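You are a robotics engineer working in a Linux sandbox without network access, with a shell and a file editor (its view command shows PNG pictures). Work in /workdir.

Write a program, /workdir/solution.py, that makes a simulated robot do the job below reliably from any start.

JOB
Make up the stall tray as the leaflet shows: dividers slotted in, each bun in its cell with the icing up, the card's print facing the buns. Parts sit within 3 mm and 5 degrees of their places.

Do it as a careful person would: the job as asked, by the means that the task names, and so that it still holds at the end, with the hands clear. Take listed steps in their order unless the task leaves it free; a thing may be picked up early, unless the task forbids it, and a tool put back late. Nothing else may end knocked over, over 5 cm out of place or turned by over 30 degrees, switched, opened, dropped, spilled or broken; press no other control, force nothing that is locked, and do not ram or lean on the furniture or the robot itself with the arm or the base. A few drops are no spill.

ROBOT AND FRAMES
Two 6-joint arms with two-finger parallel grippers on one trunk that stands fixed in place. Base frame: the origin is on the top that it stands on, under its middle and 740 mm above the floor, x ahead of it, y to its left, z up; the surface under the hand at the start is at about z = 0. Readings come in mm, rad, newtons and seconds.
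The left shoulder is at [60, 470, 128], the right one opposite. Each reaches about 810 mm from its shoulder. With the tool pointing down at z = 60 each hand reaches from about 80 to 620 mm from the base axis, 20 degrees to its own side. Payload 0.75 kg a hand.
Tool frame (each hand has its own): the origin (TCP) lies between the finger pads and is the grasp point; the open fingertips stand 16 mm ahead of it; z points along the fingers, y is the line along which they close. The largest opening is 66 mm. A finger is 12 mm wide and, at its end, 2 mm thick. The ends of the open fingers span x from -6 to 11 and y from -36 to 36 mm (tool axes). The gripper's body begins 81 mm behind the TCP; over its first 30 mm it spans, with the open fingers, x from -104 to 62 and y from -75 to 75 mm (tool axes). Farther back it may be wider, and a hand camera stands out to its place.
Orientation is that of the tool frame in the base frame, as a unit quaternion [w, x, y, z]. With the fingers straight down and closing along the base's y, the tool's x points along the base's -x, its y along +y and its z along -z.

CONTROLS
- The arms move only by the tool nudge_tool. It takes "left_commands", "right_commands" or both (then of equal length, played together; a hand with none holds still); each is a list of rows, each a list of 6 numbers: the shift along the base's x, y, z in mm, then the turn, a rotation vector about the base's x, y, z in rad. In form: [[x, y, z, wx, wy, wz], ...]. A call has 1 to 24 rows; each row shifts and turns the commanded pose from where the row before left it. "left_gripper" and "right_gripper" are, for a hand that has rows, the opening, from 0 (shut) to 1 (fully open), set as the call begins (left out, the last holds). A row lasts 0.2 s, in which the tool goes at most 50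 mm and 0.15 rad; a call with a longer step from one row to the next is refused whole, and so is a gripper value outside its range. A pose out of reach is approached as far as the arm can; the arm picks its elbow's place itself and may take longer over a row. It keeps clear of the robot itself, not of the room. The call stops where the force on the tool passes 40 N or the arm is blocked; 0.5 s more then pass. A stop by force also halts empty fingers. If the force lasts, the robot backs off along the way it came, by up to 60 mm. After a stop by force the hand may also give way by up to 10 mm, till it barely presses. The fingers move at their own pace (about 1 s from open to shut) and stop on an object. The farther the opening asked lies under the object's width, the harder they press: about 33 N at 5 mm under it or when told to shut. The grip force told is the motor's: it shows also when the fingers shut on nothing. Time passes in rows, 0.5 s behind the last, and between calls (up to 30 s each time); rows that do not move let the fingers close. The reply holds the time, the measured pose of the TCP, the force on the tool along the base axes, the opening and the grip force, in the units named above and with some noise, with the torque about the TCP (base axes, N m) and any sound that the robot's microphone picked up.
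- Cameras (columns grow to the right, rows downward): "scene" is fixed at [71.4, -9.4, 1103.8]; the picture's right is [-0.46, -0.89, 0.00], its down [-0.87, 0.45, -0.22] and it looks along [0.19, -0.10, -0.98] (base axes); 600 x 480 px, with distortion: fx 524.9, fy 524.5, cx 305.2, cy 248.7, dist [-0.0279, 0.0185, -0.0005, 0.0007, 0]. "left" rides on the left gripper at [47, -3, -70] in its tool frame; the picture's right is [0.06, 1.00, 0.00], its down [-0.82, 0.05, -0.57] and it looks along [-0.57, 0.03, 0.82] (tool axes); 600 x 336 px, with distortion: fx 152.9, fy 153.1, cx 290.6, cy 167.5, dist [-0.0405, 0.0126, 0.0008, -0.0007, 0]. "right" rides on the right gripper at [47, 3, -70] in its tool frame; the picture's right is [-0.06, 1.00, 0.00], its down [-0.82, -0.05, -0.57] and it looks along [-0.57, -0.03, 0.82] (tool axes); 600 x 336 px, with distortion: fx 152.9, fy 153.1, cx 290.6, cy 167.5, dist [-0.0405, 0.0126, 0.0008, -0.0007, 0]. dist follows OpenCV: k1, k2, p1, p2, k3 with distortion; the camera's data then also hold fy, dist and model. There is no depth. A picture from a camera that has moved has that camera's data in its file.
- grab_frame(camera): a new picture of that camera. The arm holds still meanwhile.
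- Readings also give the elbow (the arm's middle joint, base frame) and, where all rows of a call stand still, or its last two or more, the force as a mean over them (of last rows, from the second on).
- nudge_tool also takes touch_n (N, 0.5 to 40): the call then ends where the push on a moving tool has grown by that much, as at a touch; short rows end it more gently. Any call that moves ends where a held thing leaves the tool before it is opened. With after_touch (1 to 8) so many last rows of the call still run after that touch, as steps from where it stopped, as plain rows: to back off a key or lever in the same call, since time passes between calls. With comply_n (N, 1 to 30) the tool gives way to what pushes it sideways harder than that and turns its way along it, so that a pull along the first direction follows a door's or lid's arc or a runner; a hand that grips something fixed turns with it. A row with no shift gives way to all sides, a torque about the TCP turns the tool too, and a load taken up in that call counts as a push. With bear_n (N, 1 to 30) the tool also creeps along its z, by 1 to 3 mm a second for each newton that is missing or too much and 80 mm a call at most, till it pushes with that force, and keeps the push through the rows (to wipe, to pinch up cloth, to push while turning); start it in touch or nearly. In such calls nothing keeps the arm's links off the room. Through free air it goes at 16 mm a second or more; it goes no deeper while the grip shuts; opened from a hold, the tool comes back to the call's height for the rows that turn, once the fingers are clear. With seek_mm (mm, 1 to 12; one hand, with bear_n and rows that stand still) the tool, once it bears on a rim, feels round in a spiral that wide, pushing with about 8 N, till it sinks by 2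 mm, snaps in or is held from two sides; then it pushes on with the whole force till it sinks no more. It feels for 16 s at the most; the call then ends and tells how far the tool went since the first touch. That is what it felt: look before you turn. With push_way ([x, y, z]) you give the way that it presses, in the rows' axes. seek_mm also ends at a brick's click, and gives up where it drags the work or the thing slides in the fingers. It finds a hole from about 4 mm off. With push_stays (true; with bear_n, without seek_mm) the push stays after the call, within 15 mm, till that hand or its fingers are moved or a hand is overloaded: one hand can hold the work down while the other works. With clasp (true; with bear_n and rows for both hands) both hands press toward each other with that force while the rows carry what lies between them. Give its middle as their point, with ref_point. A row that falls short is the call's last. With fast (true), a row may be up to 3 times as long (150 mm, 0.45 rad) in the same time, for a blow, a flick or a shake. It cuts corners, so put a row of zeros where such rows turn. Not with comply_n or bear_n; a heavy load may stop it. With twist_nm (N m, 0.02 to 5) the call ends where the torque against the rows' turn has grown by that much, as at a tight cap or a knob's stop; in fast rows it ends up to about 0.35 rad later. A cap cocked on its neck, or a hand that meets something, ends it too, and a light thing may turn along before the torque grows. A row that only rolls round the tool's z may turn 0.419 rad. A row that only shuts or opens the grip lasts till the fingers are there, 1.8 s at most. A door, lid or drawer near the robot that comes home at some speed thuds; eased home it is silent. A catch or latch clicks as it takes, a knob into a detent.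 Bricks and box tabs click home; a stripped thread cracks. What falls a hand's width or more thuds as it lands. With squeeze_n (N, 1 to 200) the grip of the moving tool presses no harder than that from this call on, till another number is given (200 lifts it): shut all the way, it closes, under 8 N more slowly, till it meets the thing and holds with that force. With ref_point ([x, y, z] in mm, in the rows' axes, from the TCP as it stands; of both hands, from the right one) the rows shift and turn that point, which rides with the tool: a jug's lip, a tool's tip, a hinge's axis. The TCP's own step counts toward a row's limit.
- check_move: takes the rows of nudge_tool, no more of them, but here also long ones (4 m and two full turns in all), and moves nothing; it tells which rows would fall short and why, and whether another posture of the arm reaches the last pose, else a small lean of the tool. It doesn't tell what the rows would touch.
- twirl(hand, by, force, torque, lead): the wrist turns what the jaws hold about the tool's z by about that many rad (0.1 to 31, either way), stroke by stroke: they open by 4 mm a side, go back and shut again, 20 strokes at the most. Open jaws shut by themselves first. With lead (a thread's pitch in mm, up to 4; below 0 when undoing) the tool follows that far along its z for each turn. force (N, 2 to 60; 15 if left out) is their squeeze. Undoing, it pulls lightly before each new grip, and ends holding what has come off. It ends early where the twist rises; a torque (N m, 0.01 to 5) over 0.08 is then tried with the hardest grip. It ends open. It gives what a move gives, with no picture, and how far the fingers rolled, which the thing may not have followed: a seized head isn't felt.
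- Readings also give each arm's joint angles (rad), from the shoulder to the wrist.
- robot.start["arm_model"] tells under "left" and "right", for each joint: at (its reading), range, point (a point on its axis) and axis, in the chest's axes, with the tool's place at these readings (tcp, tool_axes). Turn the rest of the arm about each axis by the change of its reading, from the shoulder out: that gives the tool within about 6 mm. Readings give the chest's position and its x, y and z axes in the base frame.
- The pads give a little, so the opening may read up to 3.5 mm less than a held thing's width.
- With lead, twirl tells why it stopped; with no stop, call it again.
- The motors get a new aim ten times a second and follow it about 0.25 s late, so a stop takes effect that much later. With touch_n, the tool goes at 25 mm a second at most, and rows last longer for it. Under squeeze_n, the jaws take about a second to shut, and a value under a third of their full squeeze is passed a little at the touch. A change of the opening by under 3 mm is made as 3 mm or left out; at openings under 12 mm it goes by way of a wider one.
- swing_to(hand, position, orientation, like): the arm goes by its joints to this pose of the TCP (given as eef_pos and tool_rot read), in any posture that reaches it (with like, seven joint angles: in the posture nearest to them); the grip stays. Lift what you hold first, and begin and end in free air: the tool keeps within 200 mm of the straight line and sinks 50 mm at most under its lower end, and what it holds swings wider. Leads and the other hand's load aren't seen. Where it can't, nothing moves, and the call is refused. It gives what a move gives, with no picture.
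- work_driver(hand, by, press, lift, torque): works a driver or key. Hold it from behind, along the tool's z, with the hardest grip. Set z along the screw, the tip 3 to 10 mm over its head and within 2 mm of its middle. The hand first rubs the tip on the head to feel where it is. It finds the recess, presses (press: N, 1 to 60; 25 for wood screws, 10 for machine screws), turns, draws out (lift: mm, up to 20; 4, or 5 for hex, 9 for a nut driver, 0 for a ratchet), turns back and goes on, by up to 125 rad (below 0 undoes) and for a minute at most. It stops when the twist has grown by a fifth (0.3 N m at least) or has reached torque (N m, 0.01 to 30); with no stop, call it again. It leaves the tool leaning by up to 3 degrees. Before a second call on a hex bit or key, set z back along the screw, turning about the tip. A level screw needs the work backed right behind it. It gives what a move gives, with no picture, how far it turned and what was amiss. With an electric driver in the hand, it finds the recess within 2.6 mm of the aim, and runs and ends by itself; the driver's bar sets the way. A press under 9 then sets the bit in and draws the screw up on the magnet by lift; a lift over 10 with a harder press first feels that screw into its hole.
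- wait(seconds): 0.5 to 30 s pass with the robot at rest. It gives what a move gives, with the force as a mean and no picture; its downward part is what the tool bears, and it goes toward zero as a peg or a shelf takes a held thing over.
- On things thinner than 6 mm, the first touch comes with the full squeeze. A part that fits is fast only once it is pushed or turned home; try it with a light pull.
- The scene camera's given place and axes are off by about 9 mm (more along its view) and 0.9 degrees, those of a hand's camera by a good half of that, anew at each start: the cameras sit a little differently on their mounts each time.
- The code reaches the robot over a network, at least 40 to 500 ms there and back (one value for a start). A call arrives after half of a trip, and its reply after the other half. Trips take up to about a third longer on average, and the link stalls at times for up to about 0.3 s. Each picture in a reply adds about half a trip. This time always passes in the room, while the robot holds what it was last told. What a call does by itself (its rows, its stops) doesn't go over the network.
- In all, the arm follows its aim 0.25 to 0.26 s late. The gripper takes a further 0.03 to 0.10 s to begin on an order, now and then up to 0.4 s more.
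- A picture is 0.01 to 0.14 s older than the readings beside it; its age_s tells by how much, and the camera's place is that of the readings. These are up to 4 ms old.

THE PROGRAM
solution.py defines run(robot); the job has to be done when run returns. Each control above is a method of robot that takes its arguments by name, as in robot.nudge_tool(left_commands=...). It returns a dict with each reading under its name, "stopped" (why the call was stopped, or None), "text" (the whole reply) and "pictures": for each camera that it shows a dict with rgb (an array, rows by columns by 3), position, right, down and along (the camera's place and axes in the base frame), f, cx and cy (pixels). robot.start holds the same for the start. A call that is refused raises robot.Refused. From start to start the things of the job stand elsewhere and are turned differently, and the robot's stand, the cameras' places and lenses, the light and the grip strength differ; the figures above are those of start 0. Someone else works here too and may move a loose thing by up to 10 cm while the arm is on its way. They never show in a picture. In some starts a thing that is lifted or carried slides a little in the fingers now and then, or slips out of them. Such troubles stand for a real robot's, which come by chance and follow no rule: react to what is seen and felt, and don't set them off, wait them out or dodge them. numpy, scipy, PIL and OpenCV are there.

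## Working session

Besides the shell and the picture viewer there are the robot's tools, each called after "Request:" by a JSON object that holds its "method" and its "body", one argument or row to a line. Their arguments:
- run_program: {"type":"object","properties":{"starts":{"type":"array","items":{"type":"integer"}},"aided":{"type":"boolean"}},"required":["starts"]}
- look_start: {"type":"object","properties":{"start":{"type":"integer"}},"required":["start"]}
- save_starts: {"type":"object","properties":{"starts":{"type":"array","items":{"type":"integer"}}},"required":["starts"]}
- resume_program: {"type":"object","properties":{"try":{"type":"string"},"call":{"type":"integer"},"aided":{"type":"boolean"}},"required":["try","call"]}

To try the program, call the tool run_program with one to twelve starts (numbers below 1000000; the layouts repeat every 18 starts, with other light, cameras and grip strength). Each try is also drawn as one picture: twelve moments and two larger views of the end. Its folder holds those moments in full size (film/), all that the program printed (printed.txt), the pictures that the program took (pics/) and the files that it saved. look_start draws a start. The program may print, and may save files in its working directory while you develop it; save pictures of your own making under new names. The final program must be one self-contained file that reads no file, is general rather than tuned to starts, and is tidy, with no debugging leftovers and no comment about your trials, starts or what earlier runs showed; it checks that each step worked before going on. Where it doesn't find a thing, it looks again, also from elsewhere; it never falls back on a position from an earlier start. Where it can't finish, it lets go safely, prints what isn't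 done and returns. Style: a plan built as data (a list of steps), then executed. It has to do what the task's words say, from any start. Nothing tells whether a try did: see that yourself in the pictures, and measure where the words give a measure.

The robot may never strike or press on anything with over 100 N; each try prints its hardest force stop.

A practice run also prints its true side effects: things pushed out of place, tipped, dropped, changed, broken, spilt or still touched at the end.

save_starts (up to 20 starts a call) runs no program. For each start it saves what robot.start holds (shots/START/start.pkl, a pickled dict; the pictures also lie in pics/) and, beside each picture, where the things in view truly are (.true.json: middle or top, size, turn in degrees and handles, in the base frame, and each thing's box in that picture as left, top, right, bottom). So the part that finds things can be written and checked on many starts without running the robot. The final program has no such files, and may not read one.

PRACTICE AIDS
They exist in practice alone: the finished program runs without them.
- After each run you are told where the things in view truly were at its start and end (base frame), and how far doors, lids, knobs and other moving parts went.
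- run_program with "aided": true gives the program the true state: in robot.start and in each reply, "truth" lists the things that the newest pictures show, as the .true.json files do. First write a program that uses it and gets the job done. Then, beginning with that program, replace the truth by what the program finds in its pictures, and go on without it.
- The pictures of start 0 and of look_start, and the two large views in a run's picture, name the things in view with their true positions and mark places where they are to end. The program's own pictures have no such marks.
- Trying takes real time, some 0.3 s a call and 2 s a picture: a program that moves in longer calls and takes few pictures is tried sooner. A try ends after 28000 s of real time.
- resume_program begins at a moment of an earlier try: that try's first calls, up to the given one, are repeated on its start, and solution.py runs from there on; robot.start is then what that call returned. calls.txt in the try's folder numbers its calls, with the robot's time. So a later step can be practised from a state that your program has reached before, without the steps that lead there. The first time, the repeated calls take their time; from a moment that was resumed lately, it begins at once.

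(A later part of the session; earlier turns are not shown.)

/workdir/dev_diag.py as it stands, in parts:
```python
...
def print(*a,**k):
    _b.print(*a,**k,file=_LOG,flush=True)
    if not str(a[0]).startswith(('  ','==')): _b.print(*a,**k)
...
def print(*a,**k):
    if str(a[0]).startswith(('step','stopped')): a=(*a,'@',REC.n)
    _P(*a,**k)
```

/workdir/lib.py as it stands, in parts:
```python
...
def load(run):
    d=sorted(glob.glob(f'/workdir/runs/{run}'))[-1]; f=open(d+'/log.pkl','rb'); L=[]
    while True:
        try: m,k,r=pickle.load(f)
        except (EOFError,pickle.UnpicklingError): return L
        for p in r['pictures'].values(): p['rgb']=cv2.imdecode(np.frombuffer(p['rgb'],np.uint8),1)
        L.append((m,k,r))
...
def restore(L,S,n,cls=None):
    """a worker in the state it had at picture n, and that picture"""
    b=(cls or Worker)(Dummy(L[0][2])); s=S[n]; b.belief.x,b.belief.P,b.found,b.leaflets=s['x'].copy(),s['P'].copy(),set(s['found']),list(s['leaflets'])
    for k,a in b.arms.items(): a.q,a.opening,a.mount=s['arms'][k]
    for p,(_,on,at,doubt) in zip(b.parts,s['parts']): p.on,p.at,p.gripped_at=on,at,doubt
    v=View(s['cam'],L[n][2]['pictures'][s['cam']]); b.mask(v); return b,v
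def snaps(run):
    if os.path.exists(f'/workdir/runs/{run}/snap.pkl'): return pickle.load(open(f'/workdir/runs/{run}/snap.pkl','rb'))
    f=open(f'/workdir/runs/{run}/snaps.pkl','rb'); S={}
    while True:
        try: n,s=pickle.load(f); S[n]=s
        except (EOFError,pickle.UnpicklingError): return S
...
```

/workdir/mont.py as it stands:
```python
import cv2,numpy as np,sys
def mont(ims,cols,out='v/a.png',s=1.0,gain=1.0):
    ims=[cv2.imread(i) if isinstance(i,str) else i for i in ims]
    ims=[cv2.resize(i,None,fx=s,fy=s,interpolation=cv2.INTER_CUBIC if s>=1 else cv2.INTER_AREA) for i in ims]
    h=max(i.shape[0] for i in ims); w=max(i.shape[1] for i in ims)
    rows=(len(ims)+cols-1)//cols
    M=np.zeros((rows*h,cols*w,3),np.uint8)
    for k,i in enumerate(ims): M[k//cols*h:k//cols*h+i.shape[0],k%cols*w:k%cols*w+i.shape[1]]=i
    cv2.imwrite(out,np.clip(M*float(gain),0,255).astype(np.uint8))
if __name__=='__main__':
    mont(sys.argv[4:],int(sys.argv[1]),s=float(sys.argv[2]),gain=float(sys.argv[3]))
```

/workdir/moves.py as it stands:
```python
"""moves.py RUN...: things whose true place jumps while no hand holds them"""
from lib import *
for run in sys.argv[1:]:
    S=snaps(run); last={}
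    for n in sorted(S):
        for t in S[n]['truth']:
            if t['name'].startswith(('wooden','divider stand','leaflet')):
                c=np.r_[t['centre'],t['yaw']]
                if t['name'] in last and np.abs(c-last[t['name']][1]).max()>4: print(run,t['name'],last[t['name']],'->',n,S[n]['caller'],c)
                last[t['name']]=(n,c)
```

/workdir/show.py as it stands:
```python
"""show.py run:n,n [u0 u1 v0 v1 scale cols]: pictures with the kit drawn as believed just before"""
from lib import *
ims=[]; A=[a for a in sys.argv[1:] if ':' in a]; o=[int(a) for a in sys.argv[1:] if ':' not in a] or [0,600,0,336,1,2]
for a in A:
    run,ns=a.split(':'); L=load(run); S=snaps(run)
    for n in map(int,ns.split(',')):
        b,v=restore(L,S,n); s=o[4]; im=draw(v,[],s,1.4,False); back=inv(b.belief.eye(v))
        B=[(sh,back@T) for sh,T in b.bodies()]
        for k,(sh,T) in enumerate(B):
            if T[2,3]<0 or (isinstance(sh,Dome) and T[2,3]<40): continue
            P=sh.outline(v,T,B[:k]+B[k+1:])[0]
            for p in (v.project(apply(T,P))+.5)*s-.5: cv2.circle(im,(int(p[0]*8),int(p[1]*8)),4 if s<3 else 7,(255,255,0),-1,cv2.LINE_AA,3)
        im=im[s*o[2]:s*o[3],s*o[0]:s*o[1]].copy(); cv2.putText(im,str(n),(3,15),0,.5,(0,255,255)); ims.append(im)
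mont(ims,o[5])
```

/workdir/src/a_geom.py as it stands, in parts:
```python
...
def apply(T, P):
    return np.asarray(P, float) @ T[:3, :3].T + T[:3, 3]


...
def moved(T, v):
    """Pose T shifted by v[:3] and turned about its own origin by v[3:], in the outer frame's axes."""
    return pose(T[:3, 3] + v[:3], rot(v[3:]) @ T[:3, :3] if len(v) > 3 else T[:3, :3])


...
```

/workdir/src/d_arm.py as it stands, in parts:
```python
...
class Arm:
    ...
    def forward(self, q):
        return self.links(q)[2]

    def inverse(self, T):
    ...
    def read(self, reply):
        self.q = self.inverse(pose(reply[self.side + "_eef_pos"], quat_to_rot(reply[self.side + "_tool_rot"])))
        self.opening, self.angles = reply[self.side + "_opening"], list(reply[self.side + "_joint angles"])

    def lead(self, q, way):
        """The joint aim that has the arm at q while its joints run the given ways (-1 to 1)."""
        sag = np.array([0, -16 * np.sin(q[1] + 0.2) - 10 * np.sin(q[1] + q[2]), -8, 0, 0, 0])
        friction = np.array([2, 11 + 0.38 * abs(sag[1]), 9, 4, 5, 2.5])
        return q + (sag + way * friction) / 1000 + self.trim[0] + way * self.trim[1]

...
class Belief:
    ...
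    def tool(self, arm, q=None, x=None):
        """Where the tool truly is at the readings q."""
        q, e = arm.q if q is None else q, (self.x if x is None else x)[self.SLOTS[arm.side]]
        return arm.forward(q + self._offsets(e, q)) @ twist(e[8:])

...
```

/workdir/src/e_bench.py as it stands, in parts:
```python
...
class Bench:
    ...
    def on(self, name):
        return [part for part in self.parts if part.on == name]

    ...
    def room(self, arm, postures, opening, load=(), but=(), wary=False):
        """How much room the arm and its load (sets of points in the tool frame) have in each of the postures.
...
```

Request:
{"method": "run_program", "body": {
  "starts": [1,2,3,5,6,7,9,10],
  "aided": true
}}

```text
start 1: the program ran to its end; ended at 133 s after 60 calls; force stops 0; side effects: bt short2 is still touched; picture: runs/012_start1/film.png
truly, at the start (base frame, mm): wooden stall tray middle [355.0, 31.0, 14.0], turned 179.0 degrees; long divider middle [301.0, 312.0, 17.0], turned -10.0 degrees; short divider middle [225.0, 285.0, 17.0], turned -10.0 degrees; short divider middle [217.0, 246.0, 17.0], turned -10.0 degrees; short divider middle [210.0, 207.0, 17.0], turned -10.0 degrees; stall card middle [375.0, 218.0, 41.0], turned -10.0 degrees; strawberry bun middle [530.0, -394.0, 19.0], turned 35.0 degrees; vanilla bun middle [208.0, -442.0, 19.0], turned 59.0 degrees; pandan bun middle [391.0, -255.0, 19.0], turned 22.0 degrees; chocolate bun middle [142.0, -205.0, 19.0], turned -80.0 degrees; pandan bun middle [261.0, -228.0, 19.0], turned -125.0 degrees; chocolate bun middle [336.0, -476.0, 19.0], turned -106.0 degrees; strawberry bun middle [357.0, -162.0, 19.0], turned 101.0 degrees; vanilla bun middle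 [481.0, -301.0, 19.0], turned 95.0 degrees; divider stand middle [290.0, 253.0, 12.0], turned -100.0 degrees; leaflet middle [638.0, -32.0, 133.0], turned -89.0 degrees
truly, at the end (base frame, mm): wooden stall tray middle [384.0, -113.0, 14.0], turned 175.0 degrees; long divider middle [384.0, -105.0, 17.0], turned -5.0 degrees; short divider middle [225.0, 286.0, 17.0], turned -10.0 degrees; short divider middle [218.0, 247.0, 17.0], turned -10.0 degrees; short divider middle [343.0, 469.0, 118.0], turned 0.0 degrees; stall card middle [375.0, 218.0, 41.0], turned -10.0 degrees; strawberry bun middle [530.0, -394.0, 19.0], turned 35.0 degrees; vanilla bun middle [208.0, -442.0, 19.0], turned 59.0 degrees; pandan bun middle [395.0, -262.0, 19.0], turned 29.0 degrees; chocolate bun middle [142.0, -205.0, 19.0], turned -80.0 degrees; pandan bun middle [261.0, -228.0, 19.0], turned -125.0 degrees; chocolate bun middle [336.0, -476.0, 19.0], turned -106.0 degrees; strawberry bun middle [352.0, -228.0, 19.0], turned 89.0 degrees; vanilla bun middle [481.0, -301.0, 19.0], turned 95.0 degrees; piston middle [375.0, 475.0, 44.0], turned -90.0 degrees; rod guide middle [300.0, 470.0, 8.0], turned -90.0 degrees
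lost after survey ['chocolate bun'] leaflets 1 card yaw 0.0
step 2: the tray is not where it was @ 51
step 2: no grip takes the short divider to its place @ 53
step 2: no grip takes the short divider to its place @ 54
step 2: no grip takes the short divider to its place @ 55
step 2: no grip takes the short divider to its place @ 56
step 2: no grip takes the short divider to its place @ 57
step 2: no grip takes the short divider to its place @ 58
step 2: no grip takes the short divider to its place @ 59
stopped: step 2 did not work @ 59
JUDGE False lo0.7 sh430.4 sh389.5 sh358.6 ca406.2 st157.7 va169.5 pa123.9 ch151.2 pa209.2 ch311.4 st162.1 va313.9
not done: short divider (step 2), short divider (step 3), short divider (step 4), card (step 5), strawberry bun (step 6), vanilla bun (step 7), pandan bun (step 8), chocolate bun (step 9), pandan bun (step 10), chocolate bun (step 11), strawberry bun (step 12), vanilla bun (step 13)
calls 60 robot time 118.9 real 159 cpu 32

start 2: the program ran to its end; ended at 34 s after 15 calls; force stops 0; side effects: none; picture: runs/012_start2/film.png
truly, at the start (base frame, mm): wooden stall tray middle [330.0, 16.0, 14.0], turned -89.0 degrees; long divider middle [386.0, 347.0, 17.0], turned 3.0 degrees; short divider middle [319.0, 303.0, 17.0], turned 3.0 degrees; short divider middle [321.0, 263.0, 17.0], turned 3.0 degrees; short divider middle [323.0, 223.0, 17.0], turned 3.0 degrees; stall card middle [481.0, 272.0, 41.0], turned 3.0 degrees; strawberry bun middle [528.0, -371.0, 19.0], turned -138.0 degrees; vanilla bun middle [129.0, -38.0, 19.0], turned 132.0 degrees; pandan bun middle [243.0, -257.0, 19.0], turned 97.0 degrees; chocolate bun middle [385.0, -307.0, 19.0], turned 173.0 degrees; pandan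 bun middle [324.0, -415.0, 19.0], turned -66.0 degrees; chocolate bun middle [195.0, -384.0, 19.0], turned 77.0 degrees; strawberry bun middle [381.0, -221.0, 19.0], turned -154.0 degrees; vanilla bun middle [56.0, -170.0, 19.0], turned -135.0 degrees; leaflet middle [562.0, -45.0, 133.0], turned -89.0 degrees; divider stand middle [390.0, 287.0, 12.0], turned -87.0 degrees
truly, at the end (base frame, mm): wooden stall tray middle [330.0, 16.0, 14.0], turned -89.0 degrees; long divider middle [386.0, 347.0, 17.0], turned 3.0 degrees; short divider middle [319.0, 303.0, 17.0], turned 3.0 degrees; short divider middle [321.0, 263.0, 17.0], turned 3.0 degrees; short divider middle [323.0, 223.0, 17.0], turned 3.0 degrees; stall card middle [481.0, 272.0, 41.0], turned 3.0 degrees; strawberry bun middle [528.0, -371.0, 19.0], turned -138.0 degrees; vanilla bun middle [129.0, -38.0, 19.0], turned 132.0 degrees; pandan bun middle [243.0, -257.0, 19.0], turned 97.0 degrees; chocolate bun middle [385.0, -307.0, 19.0], turned 173.0 degrees; pandan bun middle [324.0, -415.0, 19.0], turned -66.0 degrees; chocolate bun middle [195.0, -384.0, 19.0], turned 77.0 degrees; strawberry bun middle [381.0, -221.0, 19.0], turned -154.0 degrees; vanilla bun middle [56.0, -170.0, 19.0], turned -135.0 degrees; piston middle [325.0, 525.0, 44.0], turned -90.0 degrees; rod guide middle [250.0, 520.0, 8.0], turned -90.0 degrees
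stopped: the left camera does not show its fingers @ 13
JUDGE False lo337.3 sh135.2 sh207.1 sh279.1 ca265.6 st346.4 va245.7 pa264.2 ch217.0 pa382.5 ch371.9 st221.4 va168.2
not done: long divider (step 1), short divider (step 2), short divider (step 3), short divider (step 4), card (step 5), strawberry bun (step 6), vanilla bun (step 7), pandan bun (step 8), chocolate bun (step 9), pandan bun (step 10), chocolate bun (step 11), strawberry bun (step 12), vanilla bun (step 13)
calls 15 robot time 33.3 real 32 cpu 5

start 3: the program ran to its end; ended at 201 s after 86 calls; force stops 0; side effects: bt short1 is still touched; picture: runs/012_start3/film.png
truly, at the start (base frame, mm): wooden stall tray middle [425.0, 56.0, 14.0], turned -87.0 degrees; long divider middle [431.0, 418.0, 17.0], turned -8.0 degrees; short divider middle [356.0, 387.0, 17.0], turned -8.0 degrees; short divider middle [351.0, 348.0, 17.0], turned -8.0 degrees; short divider middle [345.0, 308.0, 17.0], turned -8.0 degrees; stall card middle [509.0, 326.0, 41.0], turned -8.0 degrees; strawberry bun middle [436.0, -354.0, 19.0], turned 126.0 degrees; vanilla bun middle [470.0, -217.0, 19.0], turned -61.0 degrees; pandan bun middle [270.0, -292.0, 19.0], turned 151.0 degrees; chocolate bun middle [159.0, 11.0, 19.0], turned -149.0 degrees; pandan bun middle [609.0, -274.0, 19.0], turned 4.0 degrees; chocolate bun middle [401.0, -456.0, 19.0], turned 8.0 degrees; strawberry bun middle [355.0, -176.0, 19.0], turned -172.0 degrees; vanilla bun middle [206.0, -101.0, 19.0], turned -170.0 degrees; leaflet middle [636.0, 33.0, 133.0], turned -89.0 degrees; divider stand middle [423.0, 358.0, 12.0], turned -98.0 degrees
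truly, at the end (base frame, mm): wooden stall tray middle [416.0, -96.0, 14.0], turned -94.0 degrees; long divider middle [409.0, -95.0, 17.0], turned 85.0 degrees; short divider middle [324.0, 457.0, 17.0], turned 8.0 degrees; short divider middle [339.0, 462.0, 70.0], turned -1.0 degrees; short divider middle [414.0, -24.0, 17.0], turned -4.0 degrees; stall card middle [488.0, 440.0, 41.0], turned 8.0 degrees; strawberry bun middle [436.0, -354.0, 19.0], turned 126.0 degrees; vanilla bun middle [467.0, -282.0, 19.0], turned -50.0 degrees; pandan bun middle [270.0, -292.0, 19.0], turned 151.0 degrees; chocolate bun middle [159.0, 11.0, 19.0], turned -149.0 degrees; pandan bun middle [609.0, -274.0, 19.0], turned 4.0 degrees; chocolate bun middle [401.0, -456.0, 19.0], turned 8.0 degrees; strawberry bun middle [340.0, -272.0, 19.0], turned -170.0 degrees; vanilla bun middle [206.0, -101.0, 19.0], turned -170.0 degrees; divider stand middle [396.0, 446.0, 12.0], turned -82.0 degrees; rod guide middle [300.0, 570.0, 8.0], turned -90.0 degrees
lost after survey [] leaflets 1 card yaw 0.0
step 3: the tray is not where it was @ 77
step 3: no grip takes the short divider to its place @ 79
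step 3: no grip takes the short divider to its place @ 80
step 3: no grip takes the short divider to its place @ 81
step 3: no grip takes the short divider to its place @ 82
step 3: no grip takes the short divider to its place @ 83
step 3: no grip takes the short divider to its place @ 84
step 3: no grip takes the short divider to its place @ 85
stopped: step 3 did not work @ 85
JUDGE False lo1.1 sh1.0 sh71.7 sh143.7 ca541.3 st303.1 va221.0 pa218.5 ch252.9 pa325.9 ch226.2 st146.3 va130.9
not done: short divider (step 3), short divider (step 4), card (step 5), strawberry bun (step 6), vanilla bun (step 7), pandan bun (step 8), chocolate bun (step 9), pandan bun (step 10), chocolate bun (step 11), strawberry bun (step 12), vanilla bun (step 13)
calls 86 robot time 183.3 real 235 cpu 45

start 5: the program ran to its end; ended at 909 s after 395 calls; force stops 0; side effects: none; picture: runs/012_start5/film.png
truly, at the start (base frame, mm): wooden stall tray middle [263.0, 45.0, 14.0], turned 179.0 degrees; long divider middle [487.0, 365.0, 17.0], turned 4.0 degrees; short divider middle [421.0, 319.0, 17.0], turned 4.0 degrees; short divider middle [424.0, 279.0, 17.0], turned 4.0 degrees; short divider middle [427.0, 239.0, 17.0], turned 4.0 degrees; stall card middle [583.0, 292.0, 41.0], turned 4.0 degrees; strawberry bun middle [441.0, -255.0, 19.0], turned 63.0 degrees; vanilla bun middle [505.0, -384.0, 19.0], turned -173.0 degrees; pandan bun middle [223.0, -145.0, 19.0], turned -60.0 degrees; chocolate bun middle [460.0, -104.0, 19.0], turned -111.0 degrees; pandan bun middle [520.0, -494.0, 19.0], turned -95.0 degrees; chocolate bun middle [261.0, -420.0, 19.0], turned 148.0 degrees; strawberry bun middle [350.0, -398.0, 19.0], turned 102.0 degrees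; vanilla bun middle [264.0, -271.0, 19.0], turned 118.0 degrees; leaflet middle [626.0, -40.0, 133.0], turned -91.0 degrees; divider stand middle [492.0, 305.0, 12.0], turned -86.0 degrees
truly, at the end (base frame, mm): wooden stall tray middle [279.0, 54.0, 14.0], turned 178.0 degrees; long divider middle [279.0, 62.0, 17.0], turned -2.0 degrees; short divider middle [207.0, 64.0, 17.0], turned -92.0 degrees; short divider middle [279.0, 61.0, 17.0], turned -92.0 degrees; short divider middle [351.0, 59.0, 17.0], turned -92.0 degrees; stall card middle [277.0, -21.0, 41.0], turned 178.0 degrees; strawberry bun middle [385.0, 21.0, 25.0], turned 81.0 degrees; vanilla bun middle [172.0, 102.0, 25.0], turned -150.0 degrees; pandan bun middle [241.0, 27.0, 25.0], turned 15.0 degrees; chocolate bun middle [170.0, 30.0, 25.0], turned -24.0 degrees; pandan bun middle [387.0, 95.0, 25.0], turned -51.0 degrees; chocolate bun middle [316.0, 98.0, 25.0], turned 177.0 degrees; strawberry bun middle [245.0, 99.0, 25.0], turned 132.0 degrees; vanilla bun middle [312.0, 24.0, 25.0], turned 117.0 degrees; rod guide middle [300.0, 520.0, 8.0], turned -90.0 degrees; piston middle [375.0, 525.0, 44.0], turned -90.0 degrees
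lost after survey [] leaflets 1 card yaw 0.0
step 6: the strawberry bun is not seen in the fingers @ 150
step 7: the vanilla bun is not seen in the fingers @ 173
step 10: the pandan bun is not seen in the fingers @ 274
step 10: the pandan bun is not seen in the fingers @ 288
step 13: the vanilla bun is not seen in the fingers @ 361
step 13: the vanilla bun is not seen in the fingers @ 366
step 13: the vanilla bun is not seen in the fingers @ 370
step 13: the vanilla bun is not seen in the fingers @ 374
step 13: the vanilla bun is not seen in the fingers @ 378
JUDGE True lo0.3 sh0.5 sh1.0/1 sh0.6/1 ca0.8 st1.6 va2.1 pa1.1 ch0.2 pa1.7 ch1.4 st0.5 va0.7
the tray is made up
calls 395 robot time 908.4 real 1008 cpu 129

start 6: the program ran to its end; ended at 638 s after 246 calls; force stops 0; side effects: bt card is still touched; picture: runs/012_start6/film.png
truly, at the start (base frame, mm): wooden stall tray middle [294.0, -130.0, 14.0], turned -167.0 degrees; long divider middle [391.0, 212.0, 17.0], turned 7.0 degrees; short divider middle [326.0, 164.0, 17.0], turned 7.0 degrees; short divider middle [331.0, 124.0, 17.0], turned 7.0 degrees; short divider middle [335.0, 85.0, 17.0], turned 7.0 degrees; stall card middle [490.0, 143.0, 41.0], turned 7.0 degrees; strawberry bun middle [446.0, -555.0, 19.0], turned 100.0 degrees; vanilla bun middle [325.0, -469.0, 19.0], turned 129.0 degrees; pandan bun middle [251.0, -340.0, 19.0], turned -150.0 degrees; chocolate bun middle [218.0, -456.0, 19.0], turned 129.0 degrees; pandan bun middle [160.0, -627.0, 19.0], turned 44.0 degrees; chocolate bun middle [274.0, -647.0, 19.0], turned -142.0 degrees; strawberry bun middle [449.0, -360.0, 19.0], turned -145.0 degrees; vanilla bun middle [635.0, -445.0, 19.0],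 turned -138.0 degrees; piston middle [375.0, 440.0, 44.0], turned -90.0 degrees; nozzle middle [450.0, 440.0, 34.0], turned -90.0 degrees
truly, at the end (base frame, mm): wooden stall tray middle [283.0, -114.0, 14.0], turned -168.0 degrees; long divider middle [282.0, -106.0, 17.0], turned 12.0 degrees; short divider middle [211.0, -121.0, 17.0], turned 102.0 degrees; short divider middle [282.0, -106.0, 17.0], turned 102.0 degrees; short divider middle [352.0, -91.0, 17.0], turned -78.0 degrees; stall card middle [309.0, -470.0, 123.0], turned 180.0 degrees; strawberry bun middle [446.0, -555.0, 19.0], turned 100.0 degrees; vanilla bun middle [325.0, -469.0, 19.0], turned 129.0 degrees; pandan bun middle [251.0, -340.0, 19.0], turned -150.0 degrees; chocolate bun middle [218.0, -456.0, 19.0], turned 129.0 degrees; pandan bun middle [160.0, -627.0, 19.0], turned 44.0 degrees; chocolate bun middle [274.0, -647.0, 19.0], turned -142.0 degrees; strawberry bun middle [449.0, -360.0, 19.0], turned -145.0 degrees; vanilla bun middle [635.0, -445.0, 19.0], turned -138.0 degrees; thumb nut middle [235.0, 455.0, 11.0], turned -90.0 degrees; thumb nut middle [235.0, 515.0, 11.0], turned -90.0 degrees
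lost after survey ['chocolate bun'] leaflets 1 card yaw 0.0
step 5: the card is not where it was @ 156
step 5: the card does not go into its slots @ 194
step 5: the card does not go into its slots @ 215
step 5: the card does not go into its slots @ 235
step 5: the right arm does not reach there @ 240
step 5: no grip takes the card to its place @ 243
step 5: no grip takes the card to its place @ 244
step 5: no grip takes the card to its place @ 245
stopped: step 5 did not work @ 245
JUDGE False lo0.7 sh0.3 sh0.7 sh0.2 ca294.0/52 st247.2 va335.2 pa191.2 ch294.3 pa318.6 ch403.0 st351.5 va407.0
not done: card (step 5), strawberry bun (step 6), vanilla bun (step 7), pandan bun (step 8), chocolate bun (step 9), pandan bun (step 10), chocolate bun (step 11), strawberry bun (step 12), vanilla bun (step 13)
calls 246 robot time 633.6 real 725 cpu 61

start 7: the program ran to its end; ended at 608 s after 215 calls; force stops 0; side effects: bt white1 is still touched; picture: runs/012_start7/film.png
truly, at the start (base frame, mm): wooden stall tray middle [412.0, 57.0, 14.0], turned -90.0 degrees; long divider middle [346.0, 424.0, 17.0], turned 6.0 degrees; short divider middle [280.0, 377.0, 17.0], turned 6.0 degrees; short divider middle [285.0, 338.0, 17.0], turned 6.0 degrees; short divider middle [289.0, 298.0, 17.0], turned 6.0 degrees; stall card middle [444.0, 354.0, 41.0], turned 6.0 degrees; strawberry bun middle [510.0, -427.0, 19.0], turned -68.0 degrees; vanilla bun middle [515.0, -299.0, 19.0], turned 51.0 degrees; pandan bun middle [110.0, -200.0, 19.0], turned -56.0 degrees; chocolate bun middle [282.0, -206.0, 19.0], turned 94.0 degrees; pandan bun middle [367.0, -184.0, 19.0], turned 63.0 degrees; chocolate bun middle [467.0, -208.0, 19.0], turned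 178.0 degrees; strawberry bun middle [209.0, 114.0, 19.0], turned 173.0 degrees; vanilla bun middle [231.0, 28.0, 19.0], turned -30.0 degrees; leaflet middle [631.0, 49.0, 133.0], turned -88.0 degrees; divider stand middle [352.0, 365.0, 12.0], turned -84.0 degrees
truly, at the end (base frame, mm): wooden stall tray middle [410.0, 54.0, 14.0], turned -89.0 degrees; long divider middle [401.0, 54.0, 17.0], turned 91.0 degrees; short divider middle [403.0, -18.0, 17.0], turned 1.0 degrees; short divider middle [402.0, 54.0, 17.0], turned 1.0 degrees; short divider middle [400.0, 126.0, 17.0], turned 1.0 degrees; stall card middle [485.0, 54.0, 41.0], turned -90.0 degrees; strawberry bun middle [510.0, -427.0, 19.0], turned -68.0 degrees; vanilla bun middle [515.0, -299.0, 19.0], turned 51.0 degrees; pandan bun middle [110.0, -200.0, 19.0], turned -56.0 degrees; chocolate bun middle [282.0, -206.0, 19.0], turned 94.0 degrees; pandan bun middle [367.0, -184.0, 19.0], turned 63.0 degrees; chocolate bun middle [467.0, -208.0, 19.0], turned 178.0 degrees; strawberry bun middle [436.0, 163.0, 25.0], turned -156.0 degrees; vanilla bun middle [314.0, 469.0, 84.0], turned 30.0 degrees; rod guide middle [300.0, 570.0, 8.0], turned -90.0 degrees; divider stand middle [352.0, 362.0, 12.0], turned -83.0 degrees
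lost after survey [] leaflets 1 card yaw 0.0
step 7: the vanilla bun is not seen in the fingers @ 184
step 7: the tray is not where it was @ 189
step 7: the tray is not where it was @ 193
step 7: the tray is not where it was @ 197
step 7: the tray is not where it was @ 201
step 7: the tray is not where it was @ 205
step 7: the tray is not where it was @ 209
step 7: the tray is not where it was @ 213
stopped: step 7 did not work @ 213
JUDGE False lo1.0 sh0.8 sh0.1 sh0.3 ca1.4 st0.5 va397.2 pa214.9 ch157.0 pa345.3 ch306.8 st161.4 va285.2
not done: vanilla bun (step 7), pandan bun (step 8), chocolate bun (step 9), pandan bun (step 10), chocolate bun (step 11), strawberry bun (step 12), vanilla bun (step 13)
calls 215 robot time 607.6 real 692 cpu 125

start 9: the program ran to its end; ended at 1256 s after 452 calls; force stops 7, the hardest at 40 N; side effects: none; picture: runs/012_start9/film.png
truly, at the start (base frame, mm): wooden stall tray middle [367.0, -43.0, 14.0], turned -82.0 degrees; long divider middle [417.0, 325.0, 17.0], turned -15.0 degrees; short divider middle [339.0, 305.0, 17.0], turned -15.0 degrees; short divider middle [328.0, 266.0, 17.0], turned -15.0 degrees; short divider middle [318.0, 228.0, 17.0], turned -15.0 degrees; stall card middle [483.0, 224.0, 41.0], turned -15.0 degrees; strawberry bun middle [282.0, -486.0, 19.0], turned -164.0 degrees; vanilla bun middle [402.0, -267.0, 19.0], turned -51.0 degrees; pandan bun middle [76.0, -161.0, 19.0], turned 51.0 degrees; chocolate bun middle [133.0, -43.0, 19.0], turned 53.0 degrees; pandan bun middle [526.0, -377.0, 19.0], turned -117.0 degrees; chocolate bun middle [181.0, -218.0, 19.0], turned 141.0 degrees; strawberry bun middle [386.0, -422.0, 19.0], turned -69.0 degrees;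 vanilla bun middle [281.0, -269.0, 19.0], turned 87.0 degrees; nozzle middle [400.0, 470.0, 34.0], turned -90.0 degrees; piston middle [325.0, 475.0, 44.0], turned -90.0 degrees
truly, at the end (base frame, mm): wooden stall tray middle [356.0, -12.0, 14.0], turned -80.0 degrees; long divider middle [348.0, -14.0, 17.0], turned 100.0 degrees; short divider middle [361.0, -84.0, 17.0], turned 10.0 degrees; short divider middle [348.0, -14.0, 17.0], turned 10.0 degrees; short divider middle [335.0, 58.0, 17.0], turned 10.0 degrees; stall card middle [431.0, 2.0, 41.0], turned -80.0 degrees; strawberry bun middle [291.0, -492.0, 19.0], turned -157.0 degrees; vanilla bun middle [377.0, 29.0, 25.0], turned -37.0 degrees; pandan bun middle [389.0, -42.0, 25.0], turned 6.0 degrees; chocolate bun middle [402.0, -113.0, 25.0], turned 23.0 degrees; pandan bun middle [293.0, 88.0, 25.0], turned -86.0 degrees; chocolate bun middle [245.0, -362.0, 21.0], turned -40.0 degrees; strawberry bun middle [364.0, 100.0, 25.0], turned -174.0 degrees; vanilla bun middle [281.0, -269.0, 19.0], turned 87.0 degrees; piston middle [325.0, 475.0, 44.0], turned -90.0 degrees; rod guide middle [250.0, 470.0, 8.0], turned -90.0 degrees
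lost after survey [] leaflets 2 card yaw 0.0
step 1: the long divider does not sit in its slots @ 47
step 9: the chocolate bun is not seen in the fingers @ 265
step 11: the chocolate bun is not found @ 310
step 11: the right arm was stopped: stopped in row 9 (right hand): the force on the tool passed its limit at 40 N (the readings are from after the stop); the commanded pose is now the measured one @ 330
step 11: the right arm was stopped: stopped in row 8 (right hand): the force on the tool passed its limit at 40 N (the readings are from after the stop); the commanded pose is now the measured one @ 350
step 11: the right arm was stopped: stopped in row 9 (right hand): the force on the tool passed its limit at 40 N (the readings are from after the stop); the commanded pose is now the measured one @ 370
step 11: the right arm was stopped: stopped in row 9 (right hand): the force on the tool passed its limit at 40 N (the readings are from after the stop); the commanded pose is now the measured one @ 390
step 11: the right arm was stopped: stopped in row 9 (right hand): the force on the tool passed its limit at 40 N (the readings are from after the stop); the commanded pose is now the measured one @ 410
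step 11: the right arm was stopped: stopped in row 9 (right hand): the force on the tool passed its limit at 40 N (the readings are from after the stop); the commanded pose is now the measured one @ 430
step 11: the right arm was stopped: stopped in row 9 (right hand): the force on the tool passed its limit at 40 N (the readings are from after the stop); the commanded pose is now the measured one @ 450
stopped: step 11 did not work @ 450
JUDGE False lo0.6 sh0.8 sh0.6 sh0.5 ca1.1 st1.1 va0.8 pa1.0 ch0.6 pa1.6 ch160.4 st161.5 va151.7
not done: chocolate bun (step 11), strawberry bun (step 12), vanilla bun (step 13)
calls 452 robot time 1254.9 real 1390 cpu 174

start 10: the program ran to its end; ended at 1094 s after 468 calls; force stops 0; side effects: none; picture: runs/012_start10/film.png
truly, at the start (base frame, mm): wooden stall tray middle [394.0, -138.0, 14.0], turned -83.0 degrees; long divider middle [492.0, 219.0, 17.0], turned -13.0 degrees; short divider middle [415.0, 196.0, 17.0], turned -13.0 degrees; short divider middle [406.0, 157.0, 17.0], turned -13.0 degrees; short divider middle [397.0, 118.0, 17.0], turned -13.0 degrees; stall card middle [562.0, 121.0, 41.0], turned -13.0 degrees; strawberry bun middle [561.0, -567.0, 19.0], turned 62.0 degrees; vanilla bun middle [328.0, -429.0, 19.0], turned 125.0 degrees; pandan bun middle [235.0, -351.0, 19.0], turned 83.0 degrees; chocolate bun middle [224.0, -468.0, 19.0], turned 8.0 degrees; pandan bun middle [451.0, -463.0, 19.0], turned 125.0 degrees; chocolate bun middle [155.0, -606.0, 19.0], turned -173.0 degrees; strawberry bun middle [414.0, -368.0, 19.0], turned 83.0 degrees; vanilla bun middle [169.0, -156.0, 19.0], turned -102.0 degrees; piston middle [375.0, 440.0, 44.0], turned -90.0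 degrees; nozzle middle [450.0, 440.0, 34.0], turned -90.0 degrees
truly, at the end (base frame, mm): wooden stall tray middle [371.0, -167.0, 14.0], turned -85.0 degrees; long divider middle [363.0, -168.0, 17.0], turned -85.0 degrees; short divider middle [370.0, -239.0, 17.0], turned 5.0 degrees; short divider middle [363.0, -168.0, 17.0], turned -175.0 degrees; short divider middle [356.0, -96.0, 17.0], turned -175.0 degrees; stall card middle [446.0, -160.0, 41.0], turned -84.0 degrees; strawberry bun middle [330.0, -208.0, 25.0], turned 125.0 degrees; vanilla bun middle [337.0, -279.0, 25.0], turned 170.0 degrees; pandan bun middle [403.0, -201.0, 25.0], turned 83.0 degrees; chocolate bun middle [408.0, -273.0, 25.0], turned 53.0 degrees; pandan bun middle [316.0, -65.0, 25.0], turned 170.0 degrees; chocolate bun middle [323.0, -137.0, 25.0], turned -54.0 degrees; strawberry bun middle [388.0, -59.0, 25.0], turned 116.0 degrees; vanilla bun middle [395.0, -130.0, 25.0], turned -25.0 degrees; thumb nut middle [235.0, 455.0, 11.0], turned -90.0 degrees; thumb nut middle [235.0, 515.0, 11.0], turned -90.0 degrees
lost after survey ['chocolate bun'] leaflets 1 card yaw 0.0
step 5: the card does not go into its slots @ 232
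step 5: the card does not go into its slots @ 255
step 11: the chocolate bun is not found @ 408
JUDGE True lo0.3 sh0.8 sh0.3 sh0.8 ca0.5 st2.5 va1.5 pa1.1 ch0.9 pa2.5 ch2.3 st1.3 va0.7
the tray is made up
calls 468 robot time 1093.4 real 1233 cpu 160
```

```bash
cd /workdir; python3 moves.py 012_start{1,3,5,6,7,9,10}; sed -n '/== step 2/,$p' runs/012_start1/diag.txt | head -12 | cut -c1-170; sed -n '38,52p' runs/012_start1/calls.txt | cut -c1-120
```

```text
012_start1 wooden stall tray (49, array([356.,  31.,  14., 179.])) -> 51 lower [ 384. -113.   14.  175.]
012_start3 wooden stall tray (75, array([427.,  57.,  14., -88.])) -> 77 lower [417. -96.  14. -95.]
012_start3 divider stand (77, array([422., 357.,  12., -97.])) -> 79 take_stock [396. 446.  12. -82.]
012_start6 wooden stall tray (191, array([ 295., -112.,   14., -166.])) -> 194 lower [ 290. -114.   14. -167.]
012_start10 wooden stall tray (115, array([ 392., -137.,   14.,  -83.])) -> 118 lower [ 385. -137.   14.  -83.]
012_start10 wooden stall tray (125, array([ 383., -139.,   14.,  -82.])) -> 128 lower [ 378. -140.   14.  -82.]
012_start10 wooden stall tray (273, array([ 371., -158.,   14.,  -84.])) -> 276 lower [ 371. -165.   14.  -84.]
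== step 2 short divider stand t 89.9 call 41
     43 spot short divider stand [-0.66  0.05  0.07  0.35  0.    0.06]
     45 spot short divider stand [-0.44 -0.12  0.14  0.26 -0.01  0.41]
     49 took left open 4.3 slip [ 1.01 -0.16 -0.36 -0.36  0.33 -0.1 ]
step 2: the tray is not where it was @ 51
== step 2 short divider left t 118.9 call 53
step 2: no grip takes the short divider to its place @ 53
== step 2 short divider left t 118.9 call 54
step 2: no grip takes the short divider to its place @ 54
== step 2 short divider left t 118.9 call 55
step 2: no grip takes the short divider to its place @ 55
== step 2 short divider left t 118.9 call 56
38 85.3 s nudge_tool
39 87.7 s nudge_tool
40 89.9 s nudge_tool
41 90.0 s grab_frame
42 93.7 s nudge_tool
43 93.8 s grab_frame
44 96.8 s nudge_tool
45 96.9 s grab_frame
46 100.8 s nudge_tool
47 102.0 s nudge_tool
48 105.6 s nudge_tool
49 105.6 s grab_frame
50 109.7 s nudge_tool
51 109.8 s grab_frame
52 118.9 s nudge_tool
```

View /workdir/runs/012_start1/film.png

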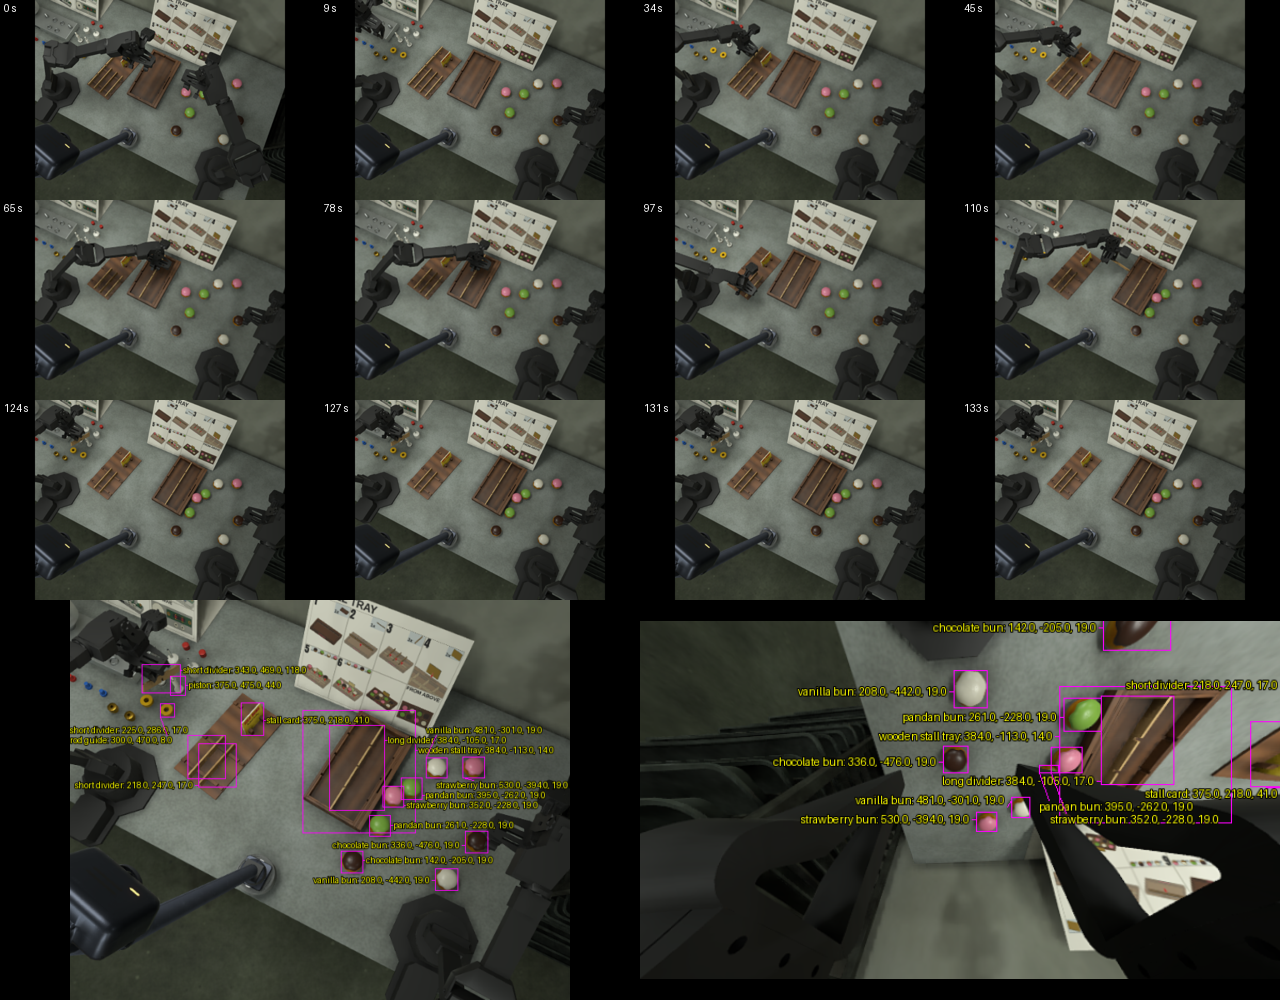

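```bash
cd /workdir; cat > t37.py <<'E'
from lib import *
run,n=sys.argv[1],int(sys.argv[2]); L=load(run); S=snaps(run)
b,v=restore(L,S,n); arm=b.arms[v.camera]; m,k,r=L[n+1]
rows=np.array(k[arm.side+'_commands']); print(len(rows)); 
q0=arm.q.copy(); arm.read(r); q1=arm.q.copy(); arm.q=q0
part=b.on(arm.side)[0]
T=arm.forward(arm.lead(q0,0))
for row in rows:
    T=moved(T,row); q=arm.inverse(T); W=b.belief.tool(arm,q); P=apply(W@part.at,part.hull)
    print(W[:3,3],'low %.0f'%P[:,2].min(),'room %.0f %.0f'%(b.room(arm,[q],4,b.load(arm))[0],b.room(arm,[q],4,b.load(arm),wary=True)[0]),q)
print('end',q1,b.belief.tool(arm,q1)[:3,3]); print(r['text'][-600:])
E
python3 t37.py 012_start1 49
```

```text
17
[188.57 200.25  80.04] low 54 room 30 -46 [-1.22 -0.12  2.23  0.17  0.93 -1.14]
[203.15 182.83  85.12] low 58 room 36 -42 [-1.19 -0.06  2.14  0.15  0.96 -0.99]
[222.72 162.53  90.24] low 61 room 33 -39 [-1.15  0.02  2.04  0.12  0.99 -0.8 ]
[243.57 144.04  94.03] low 64 room 36 -36 [-1.1   0.09  1.93  0.09  1.02 -0.62]
[265.44 127.49  96.57] low 65 room 37 -35 [-1.06  0.16  1.83  0.06  1.05 -0.43]
[288.23 112.9   97.94] low 66 room 38 -34 [-1.02  0.23  1.72  0.03  1.08 -0.25]
[311.53 100.46  98.22] low 67 room 39 -33 [-0.98  0.29  1.62  0.01  1.11 -0.08]
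[335.39  90.05  97.47] low 67 room 39 -33 [-0.94  0.36  1.52 -0.02  1.13  0.1 ]
[359.23  81.83  95.8 ] low 66 room 38 -34 [-0.9   0.43  1.42 -0.05  1.16  0.27]
[383.27  75.65  93.26] low 65 room 37 -35 [-0.87  0.49  1.32 -0.07  1.19  0.44]
[406.83  71.6   89.98] low 64 room 36 -36 [-0.83  0.56  1.23 -0.1   1.21  0.61]
[423.24  69.94  87.25] low 62 room 34 -38 [-0.8   0.6   1.16 -0.12  1.23  0.73]
[430.23  69.53  85.97] low 60 room 32 -40 [-0.79  0.62  1.13 -0.13  1.24  0.78]
[432.56  69.44  85.53] low 59 room 31 -41 [-0.79  0.63  1.12 -0.13  1.24  0.8 ]
[432.56  69.44  85.53] low 59 room 31 -41 [-0.79  0.63  1.12 -0.13  1.24  0.8 ]
[432.56  69.44  85.53] low 59 room 31 -41 [-0.79  0.63  1.12 -0.13  1.24  0.8 ]
[431.1   69.02  93.7 ] low 67 room 39 -33 [-0.79  0.61  1.13 -0.13  1.24  0.79]
end [-0.79  0.63  1.14 -0.13  1.24  0.8 ] [429.7   72.17  79.87]
g: 4.3
left_gripper_force: 23.7
left_joint angles: [0.787, 0.63, 0.0, 1.138, 0.129, 1.241, -0.799]
left_elbow: [219.0, 310.9, 335.0]
right_eef_pos: [246.8, -475.5, 288.8]
right_tool_rot: [-0.015, 0.022, 1.0, -0.012]
right_wrist_force: [0.6, 1.0, -0.3]
right_moment: [-0.01, 0.01, -0.03]
right_opening: 65.9
right_gripper_force: 0.0
right_joint angles: [-0.003, -0.524, 0.0, 1.855, -0.024, 1.841, 0.033]
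right_elbow: [-37.9, -470.0, 418.0]
left joints allow a turn about the tool's z of: [2.269, -3.84]
chest position: [0.0, -0.1, 128.0]
chest axes: [[1.0, 0.0, 0.0], [0.0, 1.0, 0.0], [0.0, 0.0, 1.0]]
```

```bash
cd /workdir; python3 - <<'E'
from lib import *
for run,ns in (('012_start1',(49,51,53)),('012_start3',(75,77,79))):
    S=snaps(run); L=load(run)
    for n in ns:
        print(run,n,[(t['centre'],t['yaw'],t['tilt']) for t in S[n]['truth'] if t['name']=='short divider' and t['centre'][2]>20], L[n-1][2].get('left_opening'),L[n-1][2].get('left_gripper_force'),L[n-1][2].get('left_wrist_force'))
E
python3 show.py 012_start1:49,51 012_start3:75,77
```

```text
012_start1 49 [([210.0, 208.0, 59.0], -10.0, 0)] 4.3 23.7 [-0.6, 0.9, -1.7]
012_start1 51 [([429.0, 43.0, 51.0], -91.0, 21)] 4.3 23.7 [-6.8, 8.1, -3.5]
012_start1 53 [([342.0, 470.0, 117.0], 0.0, 31)] 4.3 23.6 [-0.3, 0.5, 0.1]
012_start3 75 [([351.0, 346.0, 60.0], -8.0, 0)] 4.1 32.9 [-1.2, 0.6, -1.9]
012_start3 77 [([415.0, 58.0, 47.0], 3.0, 30)] 3.9 33.1 [-0.1, 2.6, -0.7]
012_start3 79 [([339.0, 461.0, 69.0], -1.0, 43)] 3.9 32.7 [3.8, -1.7, -1.2]
```

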